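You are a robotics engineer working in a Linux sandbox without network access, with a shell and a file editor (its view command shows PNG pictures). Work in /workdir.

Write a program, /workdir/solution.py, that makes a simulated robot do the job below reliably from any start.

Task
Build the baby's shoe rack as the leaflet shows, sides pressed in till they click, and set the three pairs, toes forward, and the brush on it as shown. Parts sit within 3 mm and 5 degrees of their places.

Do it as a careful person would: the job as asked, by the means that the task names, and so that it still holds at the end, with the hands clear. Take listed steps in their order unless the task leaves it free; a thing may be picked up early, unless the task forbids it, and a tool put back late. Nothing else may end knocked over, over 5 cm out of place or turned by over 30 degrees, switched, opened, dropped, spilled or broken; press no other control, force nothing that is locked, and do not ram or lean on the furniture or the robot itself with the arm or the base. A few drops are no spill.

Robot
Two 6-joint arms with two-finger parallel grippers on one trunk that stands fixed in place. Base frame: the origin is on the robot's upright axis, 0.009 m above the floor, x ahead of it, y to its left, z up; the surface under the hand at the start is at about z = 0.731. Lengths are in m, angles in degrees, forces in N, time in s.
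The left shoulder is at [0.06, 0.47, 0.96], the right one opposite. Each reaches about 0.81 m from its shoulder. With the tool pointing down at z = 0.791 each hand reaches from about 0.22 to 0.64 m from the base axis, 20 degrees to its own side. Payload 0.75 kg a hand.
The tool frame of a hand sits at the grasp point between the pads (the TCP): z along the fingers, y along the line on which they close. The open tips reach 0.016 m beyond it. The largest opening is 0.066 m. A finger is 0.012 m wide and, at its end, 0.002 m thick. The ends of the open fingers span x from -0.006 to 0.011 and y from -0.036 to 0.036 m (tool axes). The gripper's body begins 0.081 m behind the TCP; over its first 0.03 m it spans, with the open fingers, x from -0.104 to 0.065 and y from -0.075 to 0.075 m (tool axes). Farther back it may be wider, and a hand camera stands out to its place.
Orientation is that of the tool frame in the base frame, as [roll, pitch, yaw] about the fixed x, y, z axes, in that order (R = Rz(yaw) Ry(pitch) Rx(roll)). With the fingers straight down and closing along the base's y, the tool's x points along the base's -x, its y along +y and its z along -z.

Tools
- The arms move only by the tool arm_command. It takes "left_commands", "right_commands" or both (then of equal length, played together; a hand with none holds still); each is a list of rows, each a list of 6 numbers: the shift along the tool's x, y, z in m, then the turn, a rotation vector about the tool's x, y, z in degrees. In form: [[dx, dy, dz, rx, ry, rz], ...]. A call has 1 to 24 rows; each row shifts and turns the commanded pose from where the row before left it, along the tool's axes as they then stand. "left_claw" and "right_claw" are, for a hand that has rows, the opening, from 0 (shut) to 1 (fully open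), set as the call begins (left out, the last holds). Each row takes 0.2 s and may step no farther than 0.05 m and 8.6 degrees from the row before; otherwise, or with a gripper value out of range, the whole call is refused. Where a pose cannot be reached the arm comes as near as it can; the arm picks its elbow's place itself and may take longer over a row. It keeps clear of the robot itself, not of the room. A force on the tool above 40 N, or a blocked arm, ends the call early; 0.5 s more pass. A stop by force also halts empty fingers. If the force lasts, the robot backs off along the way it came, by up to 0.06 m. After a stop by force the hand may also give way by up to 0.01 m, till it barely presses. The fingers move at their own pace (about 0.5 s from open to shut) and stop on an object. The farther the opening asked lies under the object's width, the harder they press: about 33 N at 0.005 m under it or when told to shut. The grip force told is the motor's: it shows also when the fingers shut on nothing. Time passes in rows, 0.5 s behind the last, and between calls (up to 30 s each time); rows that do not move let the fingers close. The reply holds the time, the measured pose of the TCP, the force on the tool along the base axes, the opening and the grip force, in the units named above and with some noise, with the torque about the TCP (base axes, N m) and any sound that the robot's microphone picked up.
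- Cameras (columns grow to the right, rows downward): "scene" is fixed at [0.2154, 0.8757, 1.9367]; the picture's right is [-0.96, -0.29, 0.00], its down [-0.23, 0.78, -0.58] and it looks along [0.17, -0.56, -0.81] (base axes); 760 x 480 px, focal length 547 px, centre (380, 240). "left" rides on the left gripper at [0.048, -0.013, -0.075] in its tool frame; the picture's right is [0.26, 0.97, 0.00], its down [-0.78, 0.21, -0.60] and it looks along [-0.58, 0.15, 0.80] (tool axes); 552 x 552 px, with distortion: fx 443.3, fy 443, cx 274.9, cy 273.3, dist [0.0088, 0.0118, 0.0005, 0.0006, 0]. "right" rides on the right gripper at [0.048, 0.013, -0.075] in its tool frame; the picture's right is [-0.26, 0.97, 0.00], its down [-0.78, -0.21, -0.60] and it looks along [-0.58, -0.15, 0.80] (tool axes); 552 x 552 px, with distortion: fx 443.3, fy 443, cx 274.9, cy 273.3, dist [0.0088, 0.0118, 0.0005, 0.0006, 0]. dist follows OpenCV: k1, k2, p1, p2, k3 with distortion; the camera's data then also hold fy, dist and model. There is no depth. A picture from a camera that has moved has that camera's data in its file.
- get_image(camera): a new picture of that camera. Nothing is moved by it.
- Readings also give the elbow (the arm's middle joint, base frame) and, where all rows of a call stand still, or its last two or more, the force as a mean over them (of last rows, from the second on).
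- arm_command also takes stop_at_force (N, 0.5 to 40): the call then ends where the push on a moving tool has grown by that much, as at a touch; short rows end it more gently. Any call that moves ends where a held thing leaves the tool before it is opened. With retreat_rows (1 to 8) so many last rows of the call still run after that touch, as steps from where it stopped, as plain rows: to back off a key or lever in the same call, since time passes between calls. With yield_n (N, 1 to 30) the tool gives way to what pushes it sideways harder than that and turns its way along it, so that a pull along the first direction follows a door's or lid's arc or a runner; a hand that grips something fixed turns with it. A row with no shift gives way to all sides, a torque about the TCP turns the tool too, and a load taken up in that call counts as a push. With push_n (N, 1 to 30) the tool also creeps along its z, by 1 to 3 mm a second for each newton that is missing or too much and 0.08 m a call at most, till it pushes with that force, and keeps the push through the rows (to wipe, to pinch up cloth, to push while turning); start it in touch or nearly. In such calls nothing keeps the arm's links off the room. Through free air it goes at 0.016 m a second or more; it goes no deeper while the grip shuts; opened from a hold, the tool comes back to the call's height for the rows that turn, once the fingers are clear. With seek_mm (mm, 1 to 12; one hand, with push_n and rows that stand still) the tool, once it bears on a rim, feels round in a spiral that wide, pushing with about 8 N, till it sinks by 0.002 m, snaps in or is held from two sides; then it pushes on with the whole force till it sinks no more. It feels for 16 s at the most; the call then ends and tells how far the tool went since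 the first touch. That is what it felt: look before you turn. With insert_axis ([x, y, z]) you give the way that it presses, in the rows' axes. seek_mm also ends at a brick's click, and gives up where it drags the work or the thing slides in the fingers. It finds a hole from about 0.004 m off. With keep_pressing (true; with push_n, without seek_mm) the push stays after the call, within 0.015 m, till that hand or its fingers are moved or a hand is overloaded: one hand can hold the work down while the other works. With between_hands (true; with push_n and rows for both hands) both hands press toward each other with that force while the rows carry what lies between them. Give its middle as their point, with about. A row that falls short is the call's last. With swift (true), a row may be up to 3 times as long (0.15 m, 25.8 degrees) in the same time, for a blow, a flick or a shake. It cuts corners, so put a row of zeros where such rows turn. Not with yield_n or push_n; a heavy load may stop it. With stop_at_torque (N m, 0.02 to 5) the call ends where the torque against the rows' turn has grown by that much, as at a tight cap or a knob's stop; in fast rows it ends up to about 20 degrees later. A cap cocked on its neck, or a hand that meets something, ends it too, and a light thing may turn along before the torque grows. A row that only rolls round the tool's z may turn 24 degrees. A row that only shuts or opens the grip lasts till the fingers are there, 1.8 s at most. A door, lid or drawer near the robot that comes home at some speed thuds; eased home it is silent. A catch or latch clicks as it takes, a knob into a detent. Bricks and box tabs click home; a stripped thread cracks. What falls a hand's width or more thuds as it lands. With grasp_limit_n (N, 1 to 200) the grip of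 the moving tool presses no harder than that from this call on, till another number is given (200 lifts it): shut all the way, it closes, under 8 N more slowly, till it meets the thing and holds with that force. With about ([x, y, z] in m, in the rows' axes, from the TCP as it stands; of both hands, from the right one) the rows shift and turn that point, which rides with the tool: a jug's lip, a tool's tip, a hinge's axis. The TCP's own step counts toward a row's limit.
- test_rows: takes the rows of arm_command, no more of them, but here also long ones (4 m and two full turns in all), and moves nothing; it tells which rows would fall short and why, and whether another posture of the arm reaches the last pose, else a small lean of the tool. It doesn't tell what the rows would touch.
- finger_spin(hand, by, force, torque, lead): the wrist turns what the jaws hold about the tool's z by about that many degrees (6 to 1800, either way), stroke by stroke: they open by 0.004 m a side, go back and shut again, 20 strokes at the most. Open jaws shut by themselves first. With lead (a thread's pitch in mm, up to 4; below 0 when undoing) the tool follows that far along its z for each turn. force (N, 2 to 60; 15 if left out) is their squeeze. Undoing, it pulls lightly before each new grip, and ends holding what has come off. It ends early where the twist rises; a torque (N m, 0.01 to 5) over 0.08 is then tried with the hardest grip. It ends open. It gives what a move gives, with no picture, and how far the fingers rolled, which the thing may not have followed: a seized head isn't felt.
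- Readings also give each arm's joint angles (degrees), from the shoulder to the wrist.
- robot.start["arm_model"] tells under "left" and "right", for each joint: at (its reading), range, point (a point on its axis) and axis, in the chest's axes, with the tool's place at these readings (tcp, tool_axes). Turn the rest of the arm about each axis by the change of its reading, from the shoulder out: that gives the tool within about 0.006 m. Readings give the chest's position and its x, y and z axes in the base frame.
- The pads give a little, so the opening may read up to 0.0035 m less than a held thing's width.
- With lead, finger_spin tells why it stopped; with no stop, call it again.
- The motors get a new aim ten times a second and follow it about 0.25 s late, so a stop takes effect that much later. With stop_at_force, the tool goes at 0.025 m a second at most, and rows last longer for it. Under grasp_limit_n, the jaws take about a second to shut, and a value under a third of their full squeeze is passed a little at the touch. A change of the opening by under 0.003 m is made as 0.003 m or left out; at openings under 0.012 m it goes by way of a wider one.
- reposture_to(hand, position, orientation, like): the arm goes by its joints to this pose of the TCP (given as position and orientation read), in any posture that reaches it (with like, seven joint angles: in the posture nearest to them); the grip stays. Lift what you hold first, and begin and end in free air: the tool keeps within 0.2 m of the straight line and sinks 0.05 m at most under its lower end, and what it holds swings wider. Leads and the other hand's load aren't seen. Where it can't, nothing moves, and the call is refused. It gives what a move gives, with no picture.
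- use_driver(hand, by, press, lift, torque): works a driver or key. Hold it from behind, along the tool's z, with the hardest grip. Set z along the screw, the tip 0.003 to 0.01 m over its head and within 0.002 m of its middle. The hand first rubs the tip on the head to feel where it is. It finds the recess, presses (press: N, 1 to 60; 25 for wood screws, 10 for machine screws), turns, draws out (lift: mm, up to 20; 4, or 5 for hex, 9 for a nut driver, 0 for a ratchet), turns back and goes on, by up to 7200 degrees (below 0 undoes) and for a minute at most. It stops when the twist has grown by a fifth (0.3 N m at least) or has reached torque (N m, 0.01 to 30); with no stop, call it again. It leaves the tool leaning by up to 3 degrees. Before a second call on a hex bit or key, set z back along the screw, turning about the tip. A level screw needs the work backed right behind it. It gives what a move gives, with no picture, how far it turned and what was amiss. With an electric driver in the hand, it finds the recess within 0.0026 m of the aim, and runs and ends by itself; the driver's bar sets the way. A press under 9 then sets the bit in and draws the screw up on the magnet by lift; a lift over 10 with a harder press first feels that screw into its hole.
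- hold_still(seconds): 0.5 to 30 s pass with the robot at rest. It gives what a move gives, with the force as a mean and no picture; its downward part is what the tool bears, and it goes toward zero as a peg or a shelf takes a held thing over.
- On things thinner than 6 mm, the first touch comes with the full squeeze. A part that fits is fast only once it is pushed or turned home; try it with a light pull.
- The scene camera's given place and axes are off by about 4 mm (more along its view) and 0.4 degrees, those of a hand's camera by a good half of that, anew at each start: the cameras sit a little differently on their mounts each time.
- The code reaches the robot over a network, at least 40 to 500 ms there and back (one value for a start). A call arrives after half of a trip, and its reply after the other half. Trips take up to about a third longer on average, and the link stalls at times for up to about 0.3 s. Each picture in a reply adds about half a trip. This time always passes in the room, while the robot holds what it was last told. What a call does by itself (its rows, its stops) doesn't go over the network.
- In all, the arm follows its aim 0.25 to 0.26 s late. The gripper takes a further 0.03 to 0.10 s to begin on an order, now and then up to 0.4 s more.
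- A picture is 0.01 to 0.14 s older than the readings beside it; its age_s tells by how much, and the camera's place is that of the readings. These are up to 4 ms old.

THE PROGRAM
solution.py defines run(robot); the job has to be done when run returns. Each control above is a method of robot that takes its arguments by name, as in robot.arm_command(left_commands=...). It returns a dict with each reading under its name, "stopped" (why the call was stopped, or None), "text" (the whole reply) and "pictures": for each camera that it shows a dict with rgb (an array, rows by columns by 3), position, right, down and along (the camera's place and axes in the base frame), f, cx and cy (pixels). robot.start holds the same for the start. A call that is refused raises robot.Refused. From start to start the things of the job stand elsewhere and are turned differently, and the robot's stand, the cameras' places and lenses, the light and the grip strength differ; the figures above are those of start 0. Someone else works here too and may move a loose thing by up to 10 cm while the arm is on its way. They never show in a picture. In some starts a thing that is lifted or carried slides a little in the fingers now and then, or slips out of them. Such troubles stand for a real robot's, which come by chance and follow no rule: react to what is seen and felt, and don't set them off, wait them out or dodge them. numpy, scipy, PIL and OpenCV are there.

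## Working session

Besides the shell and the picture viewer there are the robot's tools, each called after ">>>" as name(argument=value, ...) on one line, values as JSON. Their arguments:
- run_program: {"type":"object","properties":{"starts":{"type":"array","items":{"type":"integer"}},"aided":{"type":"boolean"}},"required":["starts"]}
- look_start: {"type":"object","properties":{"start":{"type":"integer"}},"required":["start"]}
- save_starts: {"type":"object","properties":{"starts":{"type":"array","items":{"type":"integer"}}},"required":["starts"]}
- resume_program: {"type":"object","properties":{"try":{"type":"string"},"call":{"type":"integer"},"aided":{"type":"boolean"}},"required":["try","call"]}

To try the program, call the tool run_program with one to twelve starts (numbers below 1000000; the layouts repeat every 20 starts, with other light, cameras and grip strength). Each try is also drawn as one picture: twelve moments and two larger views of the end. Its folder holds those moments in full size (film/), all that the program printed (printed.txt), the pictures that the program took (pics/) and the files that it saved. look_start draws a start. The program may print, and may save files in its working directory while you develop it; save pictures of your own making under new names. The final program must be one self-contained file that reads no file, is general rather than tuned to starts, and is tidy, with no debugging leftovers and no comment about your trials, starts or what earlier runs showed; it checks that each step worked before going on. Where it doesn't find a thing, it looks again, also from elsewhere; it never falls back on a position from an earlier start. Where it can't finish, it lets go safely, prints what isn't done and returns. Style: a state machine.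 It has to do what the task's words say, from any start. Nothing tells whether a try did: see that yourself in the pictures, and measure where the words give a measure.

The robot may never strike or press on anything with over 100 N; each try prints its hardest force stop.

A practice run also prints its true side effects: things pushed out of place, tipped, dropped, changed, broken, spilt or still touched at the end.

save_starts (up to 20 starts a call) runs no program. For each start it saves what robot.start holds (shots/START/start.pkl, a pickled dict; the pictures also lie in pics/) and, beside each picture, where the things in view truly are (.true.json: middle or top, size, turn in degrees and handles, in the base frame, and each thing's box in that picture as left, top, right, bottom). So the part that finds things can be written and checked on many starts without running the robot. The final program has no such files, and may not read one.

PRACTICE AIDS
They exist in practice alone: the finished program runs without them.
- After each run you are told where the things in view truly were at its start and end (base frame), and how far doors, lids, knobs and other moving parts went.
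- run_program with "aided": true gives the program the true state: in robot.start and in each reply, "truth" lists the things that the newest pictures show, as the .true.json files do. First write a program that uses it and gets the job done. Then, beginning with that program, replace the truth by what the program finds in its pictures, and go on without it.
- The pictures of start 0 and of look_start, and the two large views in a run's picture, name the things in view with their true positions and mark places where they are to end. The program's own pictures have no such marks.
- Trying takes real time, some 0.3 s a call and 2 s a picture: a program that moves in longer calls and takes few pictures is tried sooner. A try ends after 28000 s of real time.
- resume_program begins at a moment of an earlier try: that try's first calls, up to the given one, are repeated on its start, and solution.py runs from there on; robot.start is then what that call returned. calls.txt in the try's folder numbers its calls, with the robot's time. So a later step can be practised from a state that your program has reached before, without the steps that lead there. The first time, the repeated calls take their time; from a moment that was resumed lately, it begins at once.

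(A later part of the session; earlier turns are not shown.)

```bash
cd /workdir; cat src/80_skills.py; cat src/20_shapes.py
```

```text
# ------------------------------------------------------------------ skills

SETTLING = spread(0.5, 1, 0.5, 1.5, 1, 1.5)


def rise(arm, height=APPROACH):
    """Goes straight up, as far as the arm can."""
    start, solve = arm.tool.frames(arm.target)[6], arm.tool.solver(DEG)
    path = [solve(shift(z=z) @ start) for z in height * np.array([0.04, 0.12, 0.25, 0.45, 0.7, 1])]
    arm.follow([arm.target] + [q for q in path if q is not None])


def confirm(arm, part):
    """Makes sure with the hand's camera that a part lies where it is thought to."""
    arm.room.observe(arm.camera)
    if part.misses:
        raise Trouble(f"the {part.shape.name} isn't where it was")


def hover(part, how):
    """Brings the hand over a part; the robot's aim drifts with every row, so it is set afresh here."""
    arm = how.arm
    travel(arm, arm.joints(shift(z=APPROACH) @ part.pose @ how.grasp.tool))
    arm.reposture(arm.target)
    confirm(arm, part)


def drag(part, how, way):
    """Sets the shut fingertips on a part and draws it over the table."""
    arm = how.arm
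    hover(part, how)
    tool = part.pose @ how.grasp.tool
    arm.glide(shift(z=12) @ tool, gap=0, pause=0)
    arm.home_in(shift(z=8) @ tool, [FINGERTIP], 1.2)
    arm.glide(tool, 3, pause=0)
    for push in range(3, 16, 3):
        arm.follow([arm.target], push=push, pause=2)
        if arm.force[2] > 6:
            break
    note("drag", push, arm.force, fmt(to_twist(inverse(tool) @ arm.tool.pose)))
    arm.glide(shift(*way) @ tool, 5, push=push)
    note("drag", arm.force, fmt(to_twist(inverse(shift(*way) @ tool) @ arm.tool.pose)))
    arm.follow([arm.tool.q], pause=0)
    part.settle(None, shift(*way) @ part.pose, LYING * [8, 8, 1, 1, 1, 8])
    rise(arm)


def take(part, how):
    """Comes down round a part and shuts the fingers on it."""
    arm = how.arm
    hover(part, how)
    tool = part.pose @ how.grasp.tool
    tips = apply(tool, np.vstack(finger_points(FINGER_HULL[:4], how.gap)))
    over = apply(part.pose, corners(part.shape.bounds))[:, 2].max() - tips[:, 2].min() + 6
    arm.grip(how.gap, 1)
    arm.glide(shift(z=over + 4) @ tool, pause=0)
    miss = arm.home_in(shift(z=over) @ tool, corners([-15, 0, 16, 20, 0, 16]), 0.3 + how.play / 6)
    confirm(arm, part)
    arm.glide(tool, 5, pause=2)
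    note("take", "hover miss", miss[0], "at grasp", fmt(to_twist(inverse(part.pose @ how.grasp.tool) @ arm.tool.pose)), arm.force)
    if arm.tool.pose[2, 3] > tool[2, 3] + 4.5:
        raise Trouble(f"the fingers don't get round the {part.shape.name}")
    clasp(arm, part, how.grasp)


def clasp(arm, part, grasp):
    part.attach(arm.tool)
    part.nominal = shift(y=-apply(part.local @ grasp.tool, FINGERTIP)[1]) @ part.nominal
    part.blur(SETTLING)
    arm.held, arm.grasp = part, grasp
    arm.glimpse.put(part, np.eye(4), 2 * part.shape.error + spread(0.3, 0.3, 0.7, 0.5, 0.3, 0.1))
    arm.grip(0, 5)
    note("closed", arm.gap, "of", grasp.width)
    watch_load(arm, [] if grasp.roll else [arm.camera], 0)
    part.blur(SETTLING * [1, 0.3, 1, 1, 1, 0.3])


def lift(arm):
    """Lifts what was taken; the opening tells whether it has turned square to the fingers."""
    part, grasp, square = arm.held, arm.grasp, arm.grasp.outcomes[0]
    rise(arm)
    if grasp.roll and (abs(grasp.roll) <= 8 or arm.gap < 0.47 * (grasp.width + square.width)):
        arm.grasp = square
        part.put(arm.tool, part.local @ grasp.tool @ inverse(square.tool), SETTLING * [4, 1, 4, 2, 1, 1.5])


def check_hold(arm):
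    if not arm.holds():
        raise Trouble(f"the {arm.hand} hand doesn't hold the {arm.held.shape.name}")


def watch_load(arm, cameras, slide=1.0):
    """Looks at the held part, which may have slid in the fingers."""
    check_hold(arm)
    arm.held.blur(slide * spread(2, 0.1, 2, 0.2, 2, 0.2))
    for camera in cameras:
        arm.room.observe(camera)
    note("in hand", fmt(to_twist(arm.grasp.tool @ arm.held.local)), arm.held.scatter(arm.tool), "gap", arm.gap)


def foot_of(shape):
    return corners(shape.bounds * [0.85, 0.95, 0, 0.85, 0.95, 0])


def stray(room, part, goal):
    """How far a part lies to the side of a pose on the plinth."""
    foot = foot_of(part.shape)
    return norm((apply(part.relative(room.plinth)[0], foot) - apply(goal, foot))[:, :2]).max()


def hold_over(arm, goal, height, tolerance):
    """Brings the held part right above a pose on the plinth, until the cameras agree that it is there."""
    room, part = arm.room, arm.held
    for _ in range(3):
        tool = shift(z=height) @ room.plinth.pose @ goal @ inverse(part.local)
        arm.glide(shift(z=4) @ tool, pause=0)
        arm.home_in(tool, apply(part.local, foot_of(part.shape)), tolerance)
        watch_load(arm, [arm.camera, room.other(arm).camera], 0.2)
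        note("over", stray(room, part, goal))
        if stray(room, part, goal) < tolerance + 0.7:
            break


def lower(arm, pose, enough):
    """Lowers the held part in short steps till it is `enough` above a pose; False if it catches."""
    tool, touch = pose @ inverse(arm.held.local), 6.5 if arm.held.shape in GUIDED else 4.5

    def height():
        return apply(arm.tool.pose, FINGERTIP)[2] - apply(tool, FINGERTIP)[2]

    aim = height()
    while enough < height() < aim + 14 and norm(arm.force * [0.7, 0.7, 1]) < touch:
        aim -= np.clip(height() + 1, 2, 4)
        arm.glide(shift(z=aim) @ tool, 3, pause=2)
    note("lowered", height(), fmt(to_twist(inverse(pose) @ arm.held.pose)), arm.force)
    return height() < max(enough, 2.5)


def put_down(arm, goal, depth, tolerance, enough=1.0):
    """Sets the held part into a pose on the plinth, starting over if it catches or lands beside it."""
    room, part = arm.room, arm.held
    for attempt in range(4):
        hold_over(arm, goal, depth + 3, max(0.7, tolerance / 3))
        if lower(arm, room.plinth.pose @ goal, enough) and stray(room, part, goal) < tolerance + 0.4 * attempt:
            return
        rise(arm, depth + 18)
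        inspect(room, part, 0.5, room.plinth, most=1)
    raise Trouble(f"the {part.shape.name} doesn't go into its place")


def press(arm):
    """Pushes straight down, harder and harder, until something clicks or the fingers slip."""
    room, force, q, level = arm.room, 10, arm.tool.q, arm.tool.pose[2, 3]
    for _ in range(12):
        if room.clicked or arm.force[2] > 34 or norm(arm.force) > 36 or arm.tool.pose[2, 3] < level - 9:
            break
        arm.follow([q] * 2, push=force, pause=2)
        force += min(5, 37 - norm(arm.force))
    note("press", room.clicked, force, arm.force, arm.tool.pose[2, 3] - level)
    arm.follow([arm.tool.q], pause=2)
    room.plinth.blur(LYING * [0.5, 0.5, 0, 0, 0, 0.15])


def let_go(arm, gap):
    """Opens the fingers and draws them off upward."""
    part = arm.held
    part.attach(arm.room.plinth if over_plinth(arm.room, part) else None)
    part.blur(spread(1, 1, 2, 2, 2, 1) * (1 if arm.grasp.firm else 3))
    arm.held = None
    arm.grip(gap, 4)
    rise(arm)


# ------------------------------------------------------------------ shapes

TABLE, WOOD, MINT, WHITE, YELLOW, RED, TEAL, DARK = range(8)
GROOVE_X, GROOVE_FLOOR, PLINTH_TOP = 105.0, 5.4, 16.0
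NOTCH_Y = (-110.0, -78.0, -46.0, -14.0, 20.0, 52.0, 84.0, 116.0)
STEP_HEIGHT = (40.0, 95.0)
HOLDER_X, HOLDER_FLOOR = 24.0, 5.0
# How well one fit can tell the pose of a shape with exact edges, and of one that is only roughly modelled.
FINE, ROUGH = spread(0.12, 0.12, 0.15, 0.06, 0.06, 0.04), spread(0.35, 0.4, 0.6, 0.8, 2, 0.6)


class BoxShape:
    """A body made of boxes, each (x0, x1, y0, y1, z0, z1, paint, edge radii)."""

    def __init__(self, name, *boxes, error=FINE):
        self.name, self.error = name, error
        self.boxes = np.array([box[0:6:2] + box[1:6:2] for box in boxes], float)
        self.paints = np.array([box[6] for box in boxes])
        self.paint = self.paints[0]
        self.bounds = np.concatenate([self.boxes[:, :3].min(0), self.boxes[:, 3:].max(0)])
        self.solids = self.bounds[None]
        rows = np.array([row for box, given in zip(self.boxes, boxes)
                         for row in self.edge_samples(box, given[6], given[7])])
        self.point, self.face, self.flank = rows[:, 0:3], rows[:, 3:6], rows[:, 6:9]
        self.radius, self.edge_paint = rows[:, 9:10], rows[:, 10].astype(int)
        self.close_only = rows[:, 11] > 0

    def edge_samples(self, box, paint, radii):
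        same = self.boxes[self.paints == paint]
        for (axis, a, b), sign_a, sign_b in itertools.product(((0, 2, 1), (1, 2, 0), (2, 1, 0)),
                                                              (-1, 1), (-1, 1)):
            length = box[3 + axis] - box[axis]
            count = int(np.sqrt(length) * 1.9 - 3.4)
            face, flank = np.eye(3)[a] * sign_a, np.eye(3)[b] * sign_b
            for index in range(3 * count) if length > 40 else range(1, 3 * count, 3):
                point = np.where(face + flank > 0, box[3:], box[:3])
                point[axis] += 1.5 + (index + 0.5) / (3 * count) * (length - 3)
                beside = point + 0.1 * np.array([face - flank, flank - face, face + flank])
                inside = (beside[:, None] > same[:, :3]) & (beside[:, None] < same[:, 3:])
                if not inside.all(2).any():
                    yield [*point, *face, *flank, radii[axis], paint, index % 3 != 1]

    def outline(self, eye):
        """The edge samples that face an eye, given in the body's frame."""
        sight, distance = unit(eye - self.point), norm(eye - self.point)
        on_face, on_flank = (sight * self.face).sum(1), (sight * self.flank).sum(1)
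        crease = (on_face > 0) & (on_flank > 0)
        along, diagonal = np.cross(self.face, self.flank), self.face + self.flank
        out = unit(np.cross(along, sight))
        out *= np.sign((out * np.where(crease[:, None], self.flank - self.face, diagonal)).sum(1))[:, None]
        point = self.point + self.radius * (np.where(crease[:, None], diagonal * 0.707, out) - diagonal)
        steepness = np.where(crease, np.minimum(on_face, on_flank), np.maximum(on_face, on_flank))
        keep = (steepness > np.minimum(0.15, distance / 2400)) & ~(self.close_only & (distance > 135))
        return Record(point=point[keep], probe=self.point[keep], along=along[keep], out=out[keep],
                      paint=self.edge_paint[keep], crease=crease[keep])


# Cross-sections of a shoe's upper, toe first: y, middle x, half width, lower z, upper z.
SHOE_SECTIONS = np.array([
    [-50.7, 6.8, 1.5, 15.4, 22.7], [-49.0, 6.4, 7.1, 14.4, 21.7], [-43.0, 5.6, 11.9, 12.3, 19.9],
    [-33.0, 4.2, 15.4, 9.4, 18.2], [-20.0, 2.6, 17.7, 7.3, 19.9], [-6.0, 1.2, 15.3, 6.6, 24.8],
    [10.0, 0.1, 14.3, 7.1, 30.0], [27.0, -0.6, 14.0, 8.4, 30.8], [41.0, -0.8, 12.5, 10.5, 29.4],
    [48.5, -0.9, 9.5, 11.9, 27.3], [52.1, -1.0, 2.0, 12.6, 24.1]])
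# Its strap: both y, middle x, half width, lower z, upper z; then the roundness of upper and strap.
SHOE_STRAP = np.array([-9.4, -1.0, -0.2, 17.6, 8.0, 32.2, 0.47, 0.88])


class ShoeShape:
    """A shoe with its toe toward -y; the toe curves toward +x or -x as `curve` is 1 or -1."""

    name, error = "shoe", ROUGH

    def __init__(self, paint, curve, slimness=1.0):
        self.paint, self.curve, self.slimness = paint, curve, slimness
        self.solids = np.array([[-14, -8, 0, 14, 51, 27], [2.5 * curve - 17.5, -36, 0, 2.5 * curve + 17.5, -8, 19],
                                [5.5 * curve - 11, -51, 0, 5.5 * curve + 11, -36, 20]])
        uppers, soles = self.solids.copy(), self.solids.copy()
        uppers[:, 2] = soles[:, 5] = 8, 7, 11
        self.boxes = np.vstack([uppers, soles, [-15, -9, 8, 15, -1, 29]])
        self.paints = np.array([paint] * 3 + [WHITE] * 4)
        self.bounds = np.array([2 * curve - 19, -52.5, 0, 2 * curve + 19, 52.5, 28])
        steps = np.arange(0, len(SHOE_SECTIONS) - 0.9, 1 / 3)
        sections = [np.interp(steps, range(len(column)), column) for column in SHOE_SECTIONS.T]
        self.grid = self.arches(*np.array(sections)[:, :, None], SHOE_STRAP[6])
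        self.normal = unit(np.cross(np.gradient(self.grid, axis=0), np.gradient(self.grid, axis=1))) * curve
        self.strap = self.arches(SHOE_STRAP[:2, None], *SHOE_STRAP[2:6], SHOE_STRAP[7])

    def arches(self, y, middle, half, low, high, roundness):
        angle = np.linspace(0, np.pi, 15)
        x = middle + half * np.sign(np.cos(angle)) * np.abs(np.cos(angle)) ** roundness
        z = low + (high - low) * np.abs(np.sin(angle)) ** roundness
        return np.stack(np.broadcast_arrays(x * self.curve * self.slimness, y, z), -1)

    def outline(self, eye):
        """The rim of the coloured upper as the eye sees it, and the edges of the strap."""
        facing = (unit(eye - self.grid) * self.normal).sum(2)
        pieces = []
        for a, b in ((np.s_[:-1, :], np.s_[1:, :]), (np.s_[:, :-1], np.s_[:, 1:])):
            flips = facing[a] * facing[b] < 0
            share = (facing[a][flips] / (facing[a][flips] - facing[b][flips]))[:, None]
            point, out = (v[a][flips] * (1 - share) + v[b][flips] * share for v in (self.grid, self.normal))
            pieces.append((point, np.cross(out, eye - point), out, self.paint))
        for side in (0, -1):
            seen, welt = facing[:, side] > 0, self.grid[:, side]
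            pieces.append((welt[seen], np.gradient(welt, axis=0)[seen], self.normal[seen, side] - UP, self.paint))
        for arch, sign in zip(self.strap, (-1, 1)):
            along = unit(np.gradient(arch, axis=0))
            seen = (np.cross([0, self.curve, 0], along) * unit(eye - arch)).sum(1) > 0.45
            seen[[0, 7, -1]] = False
            pieces.append((arch[seen], along[seen], arch[seen] * 0 + [0, sign, 0], WHITE))
        point, along, out = (np.vstack([piece[i] for piece in pieces]) for i in range(3))
        paint = np.concatenate([np.full(len(piece[0]), piece[3]) for piece in pieces])
        return Record(point=point, probe=point, along=unit(along), out=out, paint=paint,
                      crease=np.zeros(len(point), bool))


def bar_shape(name, height, paint):
    rounded = (1.5, 1.0, 1.0)
    return BoxShape(name, (-125, 125, -8, 8, 8, height, paint, rounded),
                    *[(x0, x1, -8, 8, 0, 8, paint, rounded)
                      for x0, x1 in ((-125, -110.5), (-99.5, 99.5), (110.5, 125))])


def side_boxes(x=0.0, z=0.0):
    ends = sorted([-130, 0, 0, 130] + [y + half for y in NOTCH_Y for half in (-8.5, 8.5)])
    low, high = z + np.array(STEP_HEIGHT) - 8
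    teeth = [(y0, y1, (low, high)[y1 > 0], z + STEP_HEIGHT[y1 > 0], WHITE, (2.5, 0.3, 0.3))
             for y0, y1 in zip(ends[::2], ends[1::2])]
    plates = [(-130, 130, z, low, WHITE, SHARP), (0, 130, low, high, WHITE, SHARP)]
    return [(x - 5, x + 5, *box) for box in plates + teeth]


def grooved_board(half_width, groove, floor, front):
    lands = ((-half_width, -groove - 5.5), (5.5 - groove, groove - 5.5), (groove + 5.5, half_width))
    return [(-half_width, half_width, -130.7, 140, 0, floor, WOOD, SHARP),
            (-half_width, half_width, -140, -130.7, 0, 16, front, SHARP),
            (-half_width, half_width, 130.7, 140, floor, 16, WOOD, SHARP),
            *[(x0, x1, -130.7, 130.7, floor, 16, WOOD, SHARP) for x0, x1 in lands]]


SHARP = (0.0, 0.0, 0.0)
PLINTH = BoxShape("plinth", *grooved_board(125, GROOVE_X, GROOVE_FLOOR, MINT))
HOLDER = BoxShape("holder", *grooved_board(40, HOLDER_X, HOLDER_FLOOR, WOOD))
FULL_HOLDER = BoxShape("full holder", *grooved_board(40, HOLDER_X, HOLDER_FLOOR, WOOD),
                       *side_boxes(-HOLDER_X, HOLDER_FLOOR), *side_boxes(HOLDER_X, HOLDER_FLOOR))
SIDE = BoxShape("side", *side_boxes())
SIDE.solids = np.array([[-5, -130, 0, 5, 0, STEP_HEIGHT[0]], [-5, 0, 0, 5, 130, STEP_HEIGHT[1]]])
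SLAT, RAIL = bar_shape("slat", 16, WOOD), bar_shape("rail", 32, MINT)
BRUSH = BoxShape("brush", (-11, 11, -45, 45, 14, 26, WOOD, (2, 2, 8)), (-9, 9, -42, 42, 0, 14, DARK, SHARP),
                 error=ROUGH)
LEAFLET = BoxShape("leaflet", (-210, 210, 0, 2, 0, 305, WHITE, SHARP))
BARS, GUIDED, REVERSIBLE = (SLAT, RAIL), (SIDE, SLAT, RAIL), (SLAT, RAIL, BRUSH)
SHOES = {(paint, curve): ShoeShape(paint, curve) for paint in (YELLOW, RED, TEAL) for curve in (1, -1)}


def variants_of(shape):
    """The shapes that look like this one at first sight."""
    return [SHOES[shape.paint, curve] for curve in (1, -1)] if shape.name == "shoe" else [shape]


def long_axis(shape):
    return int(shape.bounds[4] > shape.bounds[3])


def resting(shape, face):
    """The pose of a shape that lies on the table after `face` quarter turns round its length."""
    pose = turn(long_axis(shape), face * np.pi / 2) @ shift(z=-shape.bounds[5] / 2)
    return shift(z=-apply(pose, corners(shape.bounds))[:, 2].min()) @ pose


# The finger on the +y side with the gripper shut, in the tool frame: its hull, and the three
# edges that its camera sees against the room (start, way, outward direction).
FINGER_HULL = np.array([[x, y, z] for z, xs, ys in ((16, (-1.6, 8.5), (0, 1.9)), (-26, (-17, 16.8), (4.3, 20.2)),
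                                                    (-42, (-23, 24), (6, 24)), (-62, (-18, 19), (8, 24)))
                        for x in xs for y in ys])
FINGER_EDGES = np.array([[[8.63, 0.04, 16.26], [-10.13, -0.18, -0.36], [0, 0, 1]],
                         [[8.29, 1.98, 15.82], [7.03, 15.34, -35.06], [0, 1, 1]],
                         [[-1.63, -0.12, 15.9], [-12.77, 3.6, -34.9], [-1, 0, 0]]])
FINGERTIP = np.array([3.5, 0.0, 16.0])


def finger_points(points, gap):
    """Points of the shut +y finger, moved to both fingers at an opening."""
    moved = points + [0, gap / 2, 0]
    return np.array([moved, moved * [1, -1, 1]])


class FingerShape:
    """The outline of both fingers at a given opening."""

    name, error = "fingers", FINE

    def __init__(self, gap):
        self.gap = gap

    def outline(self, eye):
        share = np.tile(np.linspace(0.12, 0.9, 12), 3)[:, None]
        start, way, out = np.repeat(FINGER_EDGES, 12, 0).transpose(1, 0, 2)
        point = np.vstack(finger_points(start + share * way, self.gap))
        return Record(point=point, probe=point, along=np.vstack(finger_points(unit(way), 0)),
                      out=np.vstack(finger_points(out, 0)), paint=np.full(len(point), DARK),
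                      crease=np.zeros(len(point), bool))
```

```bash
cd /workdir; cat src/40_vision.py src/30_filter.py; sed -n 1,205p src/50_arm.py
```

```text
# ------------------------------------------------------------------ vision

class Palette:
    """What each paint looks like to one camera: log(R/G), log(B/G) and log brightness."""

    def __init__(self):
        self.mean = np.array([[-0.18, 0.12, 4.5], [0.2, -0.38, 4.9], [-0.25, -0.2, 5.0], [0.03, -0.08, 5.1],
                              [0.22, -1.15, 4.8], [0.95, -0.05, 4.3], [-0.7, -0.03, 4.5], [0.02, -0.05, 3.6]])
        self.sigma = np.array([[0.09, 0.1, 0.45], [0.1, 0.15, 0.5], [0.1, 0.1, 0.4], [0.05, 0.08, 0.35],
                               [0.15, 0.25, 0.5], [0.25, 0.25, 0.5], [0.18, 0.15, 0.5], [0.09, 0.1, 0.35]])
        self.learned = np.zeros(len(self.mean))

    @staticmethod
    def features(rgb):
        red, green, blue = np.moveaxis(np.log(rgb.astype(np.float32) + 6), -1, 0)
        return np.stack([red - green, blue - green, (red + green + blue) / 3], -1)

    def classify(self, rgb):
        """The probability of each paint, along a new last axis."""
        features = self.features(rgb)
        weight = np.stack([(1 + np.square((features - mean) / sigma).sum(-1) / 8) ** -5.5 / sigma.prod()
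                           for mean, sigma in zip(np.float32(self.mean), np.float32(self.sigma))], -1)
        return weight / weight.sum(-1, keepdims=True)

    def learn(self, paint, rgb):
        if len(rgb) >= 20:
            self.learned[paint] += 1
            rate = max(0.1, 1 / (self.learned[paint] + 0.3))
            change = rate * (np.median(self.features(rgb), 0) - self.mean[paint])
            self.mean[paint] += change
            if paint in (TABLE, WOOD, MINT):
                self.mean[self.learned == 0] += change / 3


class View:
    """One picture without its lens distortion, with the camera's frame and palette."""

    def __init__(self, picture, camera):
        self.camera = camera
        self.focal = np.array([picture["f"], picture.get("fy", picture["f"])], float)
        self.centre = np.array([picture["cx"], picture["cy"]]) - 0.5
        rgb = np.ascontiguousarray(picture["rgb"], np.uint8)
        if picture.get("dist") is not None:
            matrix = np.vstack([np.column_stack([np.diag(self.focal), self.centre]), UP])
            rgb = cv2.undistort(rgb, matrix, np.array(picture["dist"], float))
        self.rgb = rgb
        self.chances, self.fits = None, {}
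        self.follow_camera()

    def follow_camera(self):
        self.pose = self.camera.frame.pose
        self.clear = np.zeros(self.rgb.shape[:2], np.uint8)
        self.clear[6:-6, 6:-6] = 1

    def chance(self, paints):
        """For each pixel, the probability that it shows one of the paints."""
        if self.chances is None:
            self.chances = np.uint8(255 * self.camera.palette.classify(cv2.blur(self.rgb, (2, 2))))
        return np.float32(self.chances[..., paints].sum(2)) / 255

    def shows(self, points):
        pixels = self.pixels(points)
        return points[:, 2].max() > 30 and (pixels.max(0) > 0).all() and (pixels.min(0) < self.clear.shape[::-1]).all()

    def learn_colours(self, fit):
        edges = fit.edges
        inside, outside = (sample(self.rgb, edges.pixel + step * edges.normal) for step in (-3, 9))
        for paint in set(edges.paint) - {DARK}:
            self.camera.palette.learn(paint, inside[fit.hit & (edges.paint == paint)])
        self.camera.palette.learn(TABLE, outside[fit.hit & (edges.beyond == TABLE)])

    def pixels(self, points):
        """Pixels of points given in the camera's frame."""
        return points[..., :2] / np.maximum(points[..., 2:], 3.0) * self.focal + self.centre

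    def rays(self, pixels):
        return np.column_stack([(pixels - self.centre) / self.focal, np.ones(len(pixels))])

    def cover(self, mask, points, margin):
        """Blanks the convex hull of points, given in the camera's frame, in a mask."""
        points = points[points[:, 2] > 10]
        if len(points):
            hull = cv2.convexHull(np.clip(self.pixels(points), -2e4, 2e4).astype(np.int32))
            cv2.fillConvexPoly(mask, hull, 0)
            cv2.polylines(mask, [hull], True, 0, 2 * margin + 1)


def sample(image, pixels, mode=cv2.INTER_LINEAR):
    if not pixels.size:
        return np.zeros(pixels.shape[:-1] + image.shape[2:])
    grid = np.float32(pixels if pixels.ndim == 3 else pixels[None])
    return cv2.remap(image, grid, None, mode).reshape(pixels.shape[:-1] + image.shape[2:])


def cast(rays, bodies):
    """Depth and paint of what camera rays meet; bodies are (shape, pose in the camera)."""
    depth, paint = np.full(len(rays), np.inf), np.full(len(rays), TABLE)

    def entry(boxes, origin, slope):
        low, high = (boxes[:, :3] - origin) * slope[:, None], (boxes[:, 3:] - origin) * slope[:, None]
        near, far = np.minimum(low, high).max(2), np.maximum(low, high).min(2)
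        return np.where((near < far) & (far > 0), near, np.inf)

    for shape, pose in bodies:
        origin, slope = inverse(pose)[:3, 3], 1 / (rays @ pose[:3, :3] + 1e-12)
        which = np.flatnonzero(entry(shape.bounds[None], origin, slope)[:, 0] < depth)
        if len(which):
            near = entry(shape.boxes, origin, slope[which])
            nearer = near.min(1) < depth[which]
            depth[which[nearer]], paint[which[nearer]] = near.min(1)[nearer], shape.paints[near.argmin(1)][nearer]
    return depth, paint


def expected_edges(view, shape, pose, others):
    """Where a shape at a pose in the camera should show edges, and how they move with it."""
    line = shape.outline(inverse(pose)[:3, 3])
    point = apply(pose, line.point)
    pixel = view.pixels(point)
    along = view.pixels(point + 0.1 * line.along @ pose[:3, :3].T) - pixel
    normal = unit(along)[:, ::-1] * [1, -1]
    normal *= np.sign(((view.pixels(point + 0.1 * line.out @ pose[:3, :3].T) - pixel) * normal).sum(1))[:, None]
    keep = (point[:, 2] > 25) & (norm(along) * point[:, 2] > 0.03 * view.focal[0])
    keep = np.flatnonzero(keep & (sample(view.clear, pixel, cv2.INTER_NEAREST) > 0))
    probe = apply(pose, line.probe[keep])
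    beside = view.pixels(probe) + np.reshape([0.02, 3.0, -3.0], (3, 1, 1)) * normal[keep]
    rays = view.rays(beside.reshape(-1, 2))
    depth, paint = (v.reshape(3, -1) for v in cast(rays, others))
    seen = (depth[[0, 2]] > probe[:, 2] - 2).all(0) & (depth[1] > probe[:, 2] - 6)
    if isinstance(shape, BoxShape):
        own_depth, own_paint = (v.reshape(3, -1) for v in cast(rays, [(shape, pose)]))
        seen &= own_depth[0] > probe[:, 2] - 1
        paint = np.where(own_depth < depth, own_paint, paint)
    keep, beyond = keep[seen], paint[1][seen]
    point, normal = point[keep], normal[keep]
    lever = normal * view.focal / point[:, 2:]
    lever = np.column_stack([lever, -(lever * point[:, :2]).sum(1) / point[:, 2]]) @ pose[:3, :3]
    return Record(pixel=pixel[keep], normal=normal, paint=line.paint[keep], beyond=beyond,
                  crease=line.crease[keep], point=line.point[keep],
                  motion=np.hstack([lever, np.cross(line.point[keep], lever)]))


def found_edges(view, edges, reach):
    """The likeliest colour steps along each edge's normal: their offsets and their merits."""
    steps = np.arange(-reach - 4, reach + 4.1, 0.5)
    grid = edges.pixel[:, None] + steps[:, None] * edges.normal[:, None]
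    along = (edges.normal[:, ::-1] * [1.3, -1.3])[:, None]
    colour = sum(np.float32(sample(view.rgb, grid + k * along)) for k in (-1, 0, 1)) / 3
    slope = norm(gaussian_filter1d(colour, 1.5, axis=1, order=1))
    colour = gaussian_filter1d(colour, 1.2, axis=1)
    strength = slope / (colour.mean(2) + 25)
    peak = (slope > np.roll(slope, 1, 1)) & (slope >= np.roll(slope, -1, 1)) & (strength > 0.008)
    peak &= (np.abs(steps) <= reach) & (sample(view.clear, grid, cv2.INTER_NEAREST) > 0)
    row, at = np.nonzero(peak)
    inside, outside = colour[row, at - 4], colour[row, at + 4]
    own, beyond, each = edges.paint[row], edges.beyond[row], np.arange(len(row))
    within, without = view.camera.palette.classify(np.array([inside, outside]))
    contrast = np.where(own == beyond, np.where(inside.sum(1) > outside.sum(1), 1.0, 0.5),
                        1 - 0.6 * without[each, own])
    merit, offset = np.zeros(peak.shape), np.zeros(peak.shape)
    merit[row, at] = np.tanh(strength[row, at] / 0.035) * np.sqrt(within[each, own]) * contrast
    before, top, after = slope[row, at - 1], slope[row, at], slope[row, at + 1]
    offset[row, at] = steps[at] + 0.25 * (before - after) / (before - 2 * top + after)
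    best = np.argsort(-merit, 1)[:, :3 if reach < 12 else 6]
    return np.take_along_axis(offset, best, 1), np.take_along_axis(merit, best, 1)


def search_twist(motion, offset, merit, width):
    """Anneals a swarm of whitened twists toward the one that explains the most edges."""
    random = np.random.default_rng(0)
    rows = random.permutation(len(motion))[:140]
    motion, offset, merit = (np.float32(v[rows]) for v in (motion, offset, merit))
    swarm = 1.2 * random.standard_normal((1500 if width > 12 else 200, 6))
    blur = width / 2.5
    while True:
        miss = (np.float32(swarm) @ motion.T)[:, None] - offset.T
        score = (merit.T / (1 + np.square(miss / max(blur, 1.0)))).max(1).mean(1) - 0.004 * np.square(swarm).sum(1)
        elite = swarm[np.argsort(-score)[:16]]
        if blur < 1.0:
            return elite[0]
        step = np.linalg.cholesky(np.linalg.inv(6 * np.eye(6) + 6 * motion.T @ motion / len(motion) / blur ** 2))
        swarm = np.vstack([elite, np.repeat(elite, 14, 0) + random.standard_normal((224, 6)) @ step.T])
        blur *= 0.65


# Round a bar's notch, as shares of its half width and half height: where each face may show it, and the face.
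NOTCH_PROBES = np.array([[[0, *turn(2, quarter * np.pi / 2)[:2, :2] @ point] for point in ((side, 1), (0, 1))]
                         for quarter in range(4) for side in (-1, 1)])


def notch_votes(view, shape, pose, others):
    """For a bar at a pose in the camera: how much its notches look turned by 0 to 3 quarters round its length."""
    half, votes = np.array([0, 8, shape.bounds[5] / 2]), np.zeros(4)
    for x, (corner, face) in itertools.product((-GROOVE_X, GROOVE_X), NOTCH_PROBES):
        spot = corner * half - 4.5 * (corner - face) + [x, 0, half[2]]
        points = apply(pose, spot + np.outer([-13, -10, 10, 13, -3, 0, 3], [1, 0, 0]))
        pixels, sight = view.pixels(points), unit(inverse(pose)[:3, 3] - spot)
        size = sight @ face * view.focal[0] / max(points[5, 2], 25)
        if size > 0.5 and sample(view.clear, pixels, cv2.INTER_NEAREST).all() \
                and (cast(view.rays(pixels), others)[0] > points[:, 2]).all():
            colour = np.log(sample(view.rgb, pixels) + 12.0)
            contrast = norm(colour[4:, None] - colour[:4]).min(1).max()
            votes += min(size, 1.5) * np.clip(contrast / 0.25 - 1, -1, 1) * np.r_[-corner[2], corner[1], corner[2], -corner[1]]
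    return votes


def plainness(edges):
    """How surely each edge shows: creases, like paints and edges in the shade of a foot count less."""
    return np.where(edges.crease | (edges.paint == edges.beyond) | (edges.point[:, 2] < 4), 0.25, 1.0)


def softening(information, shape):
    """The factor that keeps one fit from claiming more than the model of a shape is good for."""
    return np.linalg.inv(np.eye(6) + information * np.square(shape.error))


def fit_shape(view, shape, pose, cov, others):
    """Fits a shape to a view from a pose in the camera with that covariance.

    Gives None if too little of it is in sight, else the share of its edges that were found
    and the measured twist in information form.
    """
    root = np.linalg.cholesky(cov + np.diag(np.square(shape.error)))
    twist = np.zeros(6)
    for stage in range(4):
        edges = expected_edges(view, shape, pose @ from_twist(twist), others)
        if len(edges.pixel) < 10:
            return None
        motion = edges.motion @ root
        width = np.percentile(norm(motion), 90)
        offset, merit = found_edges(view, edges, 4 if stage else int(min(3 * width + 3, 130)))
        offset += (edges.motion @ twist)[:, None]
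        state = search_twist(motion, offset, merit, width) if stage == 0 and width > 1.5 \
            else np.linalg.solve(root, twist)
        precision = np.where(edges.crease, 0.3, 1.0) / (0.25 + 0.006 * len(motion))
        for tolerance in (2.0, 1.4, 1.0, 0.8):
            miss = offset - (motion @ state)[:, None]
            agreement = merit / (1 + np.square(miss / tolerance) / 2) ** 2
            target, weight = offset[range(len(miss)), agreement.argmax(1)], agreement.max(1) * precision
            state = np.linalg.solve(np.eye(6) + motion.T * weight @ motion, motion.T * weight @ target)
        moved, twist = np.abs(edges.motion @ (root @ state - twist)).max(), root @ state
        if moved < 2.5:
            break
    hit = ((np.abs(miss) < 1.0 + 0.5 * norm(edges.motion[:, :3])[:, None]) & (merit > 0.25)).any(1)
    information, pull = edges.motion.T * weight @ edges.motion, edges.motion.T * weight @ target
    soften, plain = softening(information, shape), plainness(edges)
    return Record(share=np.average(hit, weights=plain), count=plain.sum(), twist=twist, surprise=norm(state),
                  information=soften @ information, pull=soften @ pull, edges=edges, hit=hit,
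                  quality=agreement.max(1).mean())


# --------------------------------------------------------------- estimator

class Belief:
    """A Kalman filter whose state is handed out in blocks."""

    def __init__(self):
        self.x, self.cov = np.zeros(0), np.zeros((0, 0))

    def add(self, sigma):
        block = slice(len(self.x), len(self.x) + len(sigma))
        self.x, self.cov = np.pad(self.x, (0, len(sigma))), np.pad(self.cov, (0, len(sigma)))
        self.fade(block, sigma)
        return block

    def fade(self, block, sigma, keep=0.0):
        """Lets a block forget its value, all of it or all but the share `keep`."""
        self.x[block] *= keep
        self.cov[block, :] *= keep
        self.cov[:, block] *= keep
        self.cov[block, block] += np.diag(np.square(sigma)) * (1 - keep ** 2)

    def substitute(self, block, jacobian):
        """Gives a block a new meaning: its error is now `jacobian` times the state's error."""
        self.x[block] = 0
        self.cov[block, :] = jacobian @ self.cov
        self.cov[:, block] = self.cov @ jacobian.T

    def fuse(self, jacobian, information, pull):
        """Takes in a measurement of `jacobian` times the state, in information form."""
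        cross = self.cov @ jacobian.T
        gain = cross @ np.linalg.inv(np.eye(len(pull)) + information @ jacobian @ cross)
        self.x += gain @ pull
        self.cov -= gain @ information @ cross.T
        self.cov = (self.cov + self.cov.T) / 2


class Frame:
    """An uncertain pose, relative to a parent frame or to the world."""

    def __init__(self, belief, parent, local, sigma):
        self.belief, self.parent, self.nominal = belief, parent, local
        self.block = belief.add(sigma)

    @property
    def local(self):
        return self.nominal @ from_twist(self.belief.x[self.block])

    @property
    def pose(self):
        return self.parent.pose @ self.local if self.parent else self.local

    def jacobian(self):
        """Twist of this frame, in its own axes, per change of the state."""
        out = np.zeros((6, len(self.belief.x)))
        out[:, self.block] = np.eye(6)
        return out + adjoint(inverse(self.local)) @ self.parent.jacobian() if self.parent else out

    def relative(self, other):
        if other is None:
            return self.pose, self.jacobian()
        pose = inverse(other.pose) @ self.pose
        return pose, self.jacobian() - adjoint(inverse(pose)) @ other.jacobian()

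    def doubt(self, other=None):
        jacobian = self.relative(other)[1]
        return np.sqrt(np.abs(np.diag(jacobian @ self.belief.cov @ jacobian.T)))

    def attach(self, parent):
        self.nominal, jacobian = self.relative(parent)
        self.parent = parent
        self.belief.substitute(self.block, jacobian)

    def put(self, parent, local, sigma):
        self.parent, self.nominal = parent, local
        self.belief.fade(self.block, np.zeros(6))
        self.blur(sigma)

    def blur(self, sigma):
        """Adds doubt, given along the parent's axes."""
        self.nominal = self.local
        self.belief.x[self.block] = 0
        self.belief.cov[self.block, self.block] += covariance(sigma, self.nominal)


# -------------------------------------------------------------------- arms

JOINT_OFFSET = np.array([1.5, 0.6, 0.6, 3.5, 2.2, 3.5]) * DEG
JOINT_SLACK = np.array([0.02, 0.02, 0.02, 0.05, 0.05, 0.05]) * DEG
FRICTION = np.array([0.25, 0.66, 0.42, 0.14, 0.12, 0.28]) * DEG
SAG = np.array([0.0, 0.147, 0.172, 0.8, 0.6, 4.0]) * DEG
COMPLIANCE = np.array([1.3, 0.26, 0.27, 1.2, 1.0, 4.0]) * DEG
RUN_UP, MOST_BIAS = 0.55 * DEG, spread(7, 7, 7, 1, 1, 1)
OPEN, SOFT_GRIP = 66.0, 15

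# Spheres (x, y, z, radius) round the gripper's body and its cameras, in the tool frame.
GRIPPER = np.array([*[(x, y, -93, 16) for x in (-17, 17) for y in (-63, -40, -15, 15, 40, 63)], (0, 0, -125, 42),
                    (0, 0, -165, 36), (0, 0, -200, 40), (50, -10, -84, 17), (50, 10, -84, 17),
                    (-78, 0, -112, 33), (-45, 0, -125, 22)], float)
FINGER_SKIN = np.vstack([np.linspace(FINGER_HULL[i], FINGER_HULL[i + 4], 11 if i < 4 else 3, endpoint=False)
                         for i in range(12)])


class Trouble(Exception):
    """A step did not work out."""


class Tool(Frame):
    """Where a hand truly is, given its joint readings and the estimated errors of its arm."""

    def __init__(self, belief, base, hand):
        self.belief = belief
        self.shoulder = Frame(belief, base, shift(*SHOULDER[hand]), spread(3, 3, 2, 0.3, 0.3, 0.1))
        self.offset, self.slack = belief.add(JOINT_OFFSET), belief.add(JOINT_SLACK)
        self.q = np.zeros(6)

    @property
    def error(self):
        return self.belief.x[self.offset] + self.belief.x[self.slack]

    def frames(self, q):
        return self.shoulder.pose @ links(q + self.error)

    @property
    def pose(self):
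        return self.frames(self.q)[6]

    def jacobian(self):
        frames = links(self.q + self.error)
        out = adjoint(inverse(frames[6])) @ self.shoulder.jacobian()
        out[:, self.offset] = out[:, self.slack] = np.kron(np.eye(2), frames[6, :3, :3].T) @ joint_jacobian(frames)
        return out

    def solver(self, leeway=0.0):
        """A function that gives the joint readings for a true pose, or None if out of range."""
        to_shoulder, error = inverse(self.shoulder.pose), self.error
        low, high = JOINT_LOW - 4 * leeway, JOINT_HIGH + leeway

        def solve(pose):
            q = solve_joints(to_shoulder @ pose)
            return q - error if q is not None and ((low < q - error) & (q - error < high)).all() else None
        return solve


def read_pose(reply, hand):
    pose = shift(*1000 * np.array(reply[hand + "_position"]))
    pose[:3, :3] = Rotation.from_euler("xyz", reply[hand + "_orientation"], degrees=True).as_matrix()
    return pose


def picture_pose(picture):
    pose = shift(*1000 * np.array(picture["position"]))
    pose[:3, :3] = Rotation.from_matrix(np.transpose([picture[k] for k in ("right", "down", "along")])).as_matrix()
    return pose


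class Arm:
    """Drives one arm by its joints, making up for their sag and friction."""

    def __init__(self, room, hand):
        self.room, self.hand = room, hand
        self.sign = 1 if hand == "left" else -1
        self.tool = Tool(room.belief, room.base, hand)
        self.fingers = Frame(room.belief, self.tool, np.eye(4), spread(0.15, 0.15, 0.2, 0.3, 0.3, 0.3))
        start = room.robot.start
        self.mount = inverse(read_pose(start, hand)) @ picture_pose(start["pictures"][hand])
        frame = Frame(room.belief, self.tool, self.mount, spread(2.5, 2.5, 3, 0.3, 0.3, 0.3))
        self.camera = Record(name=hand, frame=frame, palette=Palette(), arm=self, shots=0)
        self.camera.view = View(start["pictures"][hand], self.camera)
        self.rest = np.array([13 + 27 * self.sign, -30, 135, 0, 60, 0]) * DEG
        self.held = self.grasp = None
        # The held part as the hand's own camera sees it, which errs in the same way throughout a hold.
        self.glimpse = Frame(room.belief, None, np.eye(4), np.zeros(6))
        self.way = np.zeros(6)
        self.read(start)
        self.restart(self.tool.q, False)

    def restart(self, q, synced):
        """Takes the robot to aim at `q`; `synced` tells whether that is known exactly."""
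        self.target, self.aim, self.commanded, self.synced = q, q, links(q)[6], synced
        self.bias, self.lessons = np.zeros(6), 0

    def read(self, reply):
        self.note_pose(read_pose(reply, self.hand))
        self.gap = 1000 * reply[self.hand + "_finger_gap"]
        self.force = np.array(reply.get(self.hand + "_mean force", reply[self.hand + "_contact_force"]))

    def note_pose(self, pose):
        q = solve_joints(shift(*-SHOULDER[self.hand]) @ pose)
        if q is not None:
            self.tool.q = q

    def reposture(self, q):
        """Goes to joint angles by the robot's own planner, which leaves the aim exactly known."""
        pose = shift(*SHOULDER[self.hand]) @ links(q)[6]
        like = np.insert(q * [-self.sign, 1, 1, -self.sign, 1, -self.sign], 2, 0) / DEG
        self.room.call("reposture_to", hand=self.hand, position=(pose[:3, 3] / 1000).tolist(), like=like.tolist(),
                       orientation=Rotation.from_matrix(pose[:3, :3]).as_euler("xyz", degrees=True).tolist())
        self.restart(q, True)

    def rows_to(self, aim):
        """As few rows as take the commanded pose to an aim along a straight line of the joints."""
        for count in itertools.count(1):
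            poses = [self.commanded]
            for q in np.linspace(self.aim, aim, count + 1)[1:]:
                pose = links(q)[6]
                poses.append(shift(*pose[:3, 3]) @ from_twist(self.bias) @ shift(*-pose[:3, 3]) @ pose)
            steps = np.array([to_twist(inverse(a) @ b) for a, b in zip(poses, poses[1:])])
            if norm(steps[:, :3]).max() < 46 and norm(steps[:, 3:]).max() < 8.2 * DEG:
                self.aim, self.commanded = aim, poses[-1]
                return (steps / spread(1000, 1000, 1000, 1, 1, 1)).tolist()

    def send(self, aims, gap, **options):
        rows = [row for aim in aims for row in self.rows_to(aim)]
        if gap is not None:
            options[self.hand + "_claw"] = float(np.clip(gap / OPEN, 0, 1))
        for first in range(0, len(rows), 24):
            reply = self.room.call("arm_command", **{self.hand + "_commands": rows[first:first + 24]}, **options)
            if reply["stopped"] or "out of reach" in reply["text"]:
                self.restart(self.tool.q, False)
                raise Trouble(f"the {self.hand} arm was stopped: {reply['stopped'] or 'out of reach'}")

    def follow(self, path, gap=None, push=0.0, pause=1):
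        """Takes the joint readings along a path; `push` is a downward force, one or one a point."""
        aims = []
        for q, force in zip(path, np.broadcast_to(push, len(path))):
            frames = links(q + self.tool.error)
            strain = -COMPLIANCE * joint_jacobian(frames)[2] * force / 1000
            self.way = np.clip(self.way + (q - self.target + strain) / (0.08 * DEG), -1, 1)
            load = MASS[self.held.shape.name] if self.held else 0.0
            aims.append(q + FRICTION * self.way - SAG * gravity_torque(frames, load) + strain)
            self.target = q
        self.send(aims + aims[-1:] * pause, gap)

    def grip(self, gap, pause=3):
        soft = self.held and self.held.shape.name == "shoe"
        self.send([self.aim] * pause, gap, grasp_limit_n=SOFT_GRIP if soft else 200)

    def holds(self):
        return 0.67 * self.grasp.outcomes[0].width - 1.2 < self.gap < 1.33 * self.grasp.width + 2

    def joints(self, pose):
        q = self.tool.solver(1.5 * DEG)(pose)
        if q is None:
            raise Trouble(f"the {self.hand} arm can't reach")
        return q

    def line(self, goal, step):
        """Joint readings along the straight line from the last target to a pose."""
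        start = self.tool.frames(self.target)[6]
        twist = to_twist(inverse(start) @ goal)
        count = int(max(norm(twist[:3]), 150 * norm(twist[3:])) / step) + 1
        return [self.joints(start @ from_twist(twist * share)) for share in np.arange(1, count + 1) / count]

    def glide(self, goal, step=9.0, **options):
        self.follow(self.line(goal, step), **options)

    def learn(self):
        """In free air: puts a share of what the tool fell short by into the later aims."""
        self.lessons += 1
        short = joint_jacobian(links(self.tool.q)) @ (self.target - self.tool.q)
        self.bias = np.clip(self.bias + short / (min(self.lessons, 4) + 0.5), -MOST_BIAS, MOST_BIAS)

    def home_in(self, goal, points, tolerance, tries=5):
        """Comes down on a pose until the tool's `points` lie level with their places.

        Each joint makes a run-up from the same side every time, so its friction repeats.
        """
        q = self.joints(goal)
        back = self.joints(shift(z=10) @ goal) - q
        back = np.where(back < 0, -1, 1) * np.maximum(np.abs(back), RUN_UP)
        for attempt in range(tries):
            self.follow([q + share * back for share in (1, 1, 1, 0.65, 0.35, 0.12, 0)], pause=2)
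            self.learn()
            miss = apply(self.tool.pose, points) - apply(goal, points)
            if norm(miss * [1, 1, 0.4]).max() < tolerance + 0.15 * attempt:
                break
        return miss

    def spheres(self, q):
        """Centres and radii of spheres round the gripper's body and the arm."""
        frames = self.tool.frames(q)
        shoulder, elbow, wrist = frames[1:4, :3, 3]
        limbs = np.vstack([np.linspace(wrist, elbow, 8)[1:], np.linspace(elbow, shoulder, 6)[1:-1]])
        return np.vstack([apply(frames[6], GRIPPER[:, :3]), limbs]), np.r_[GRIPPER[:, 3], [36] * 6, [55] * 5]


MASS = {"side": 0.12, "slat": 0.04, "rail": 0.08, "shoe": 0.03, "brush": 0.03}
```

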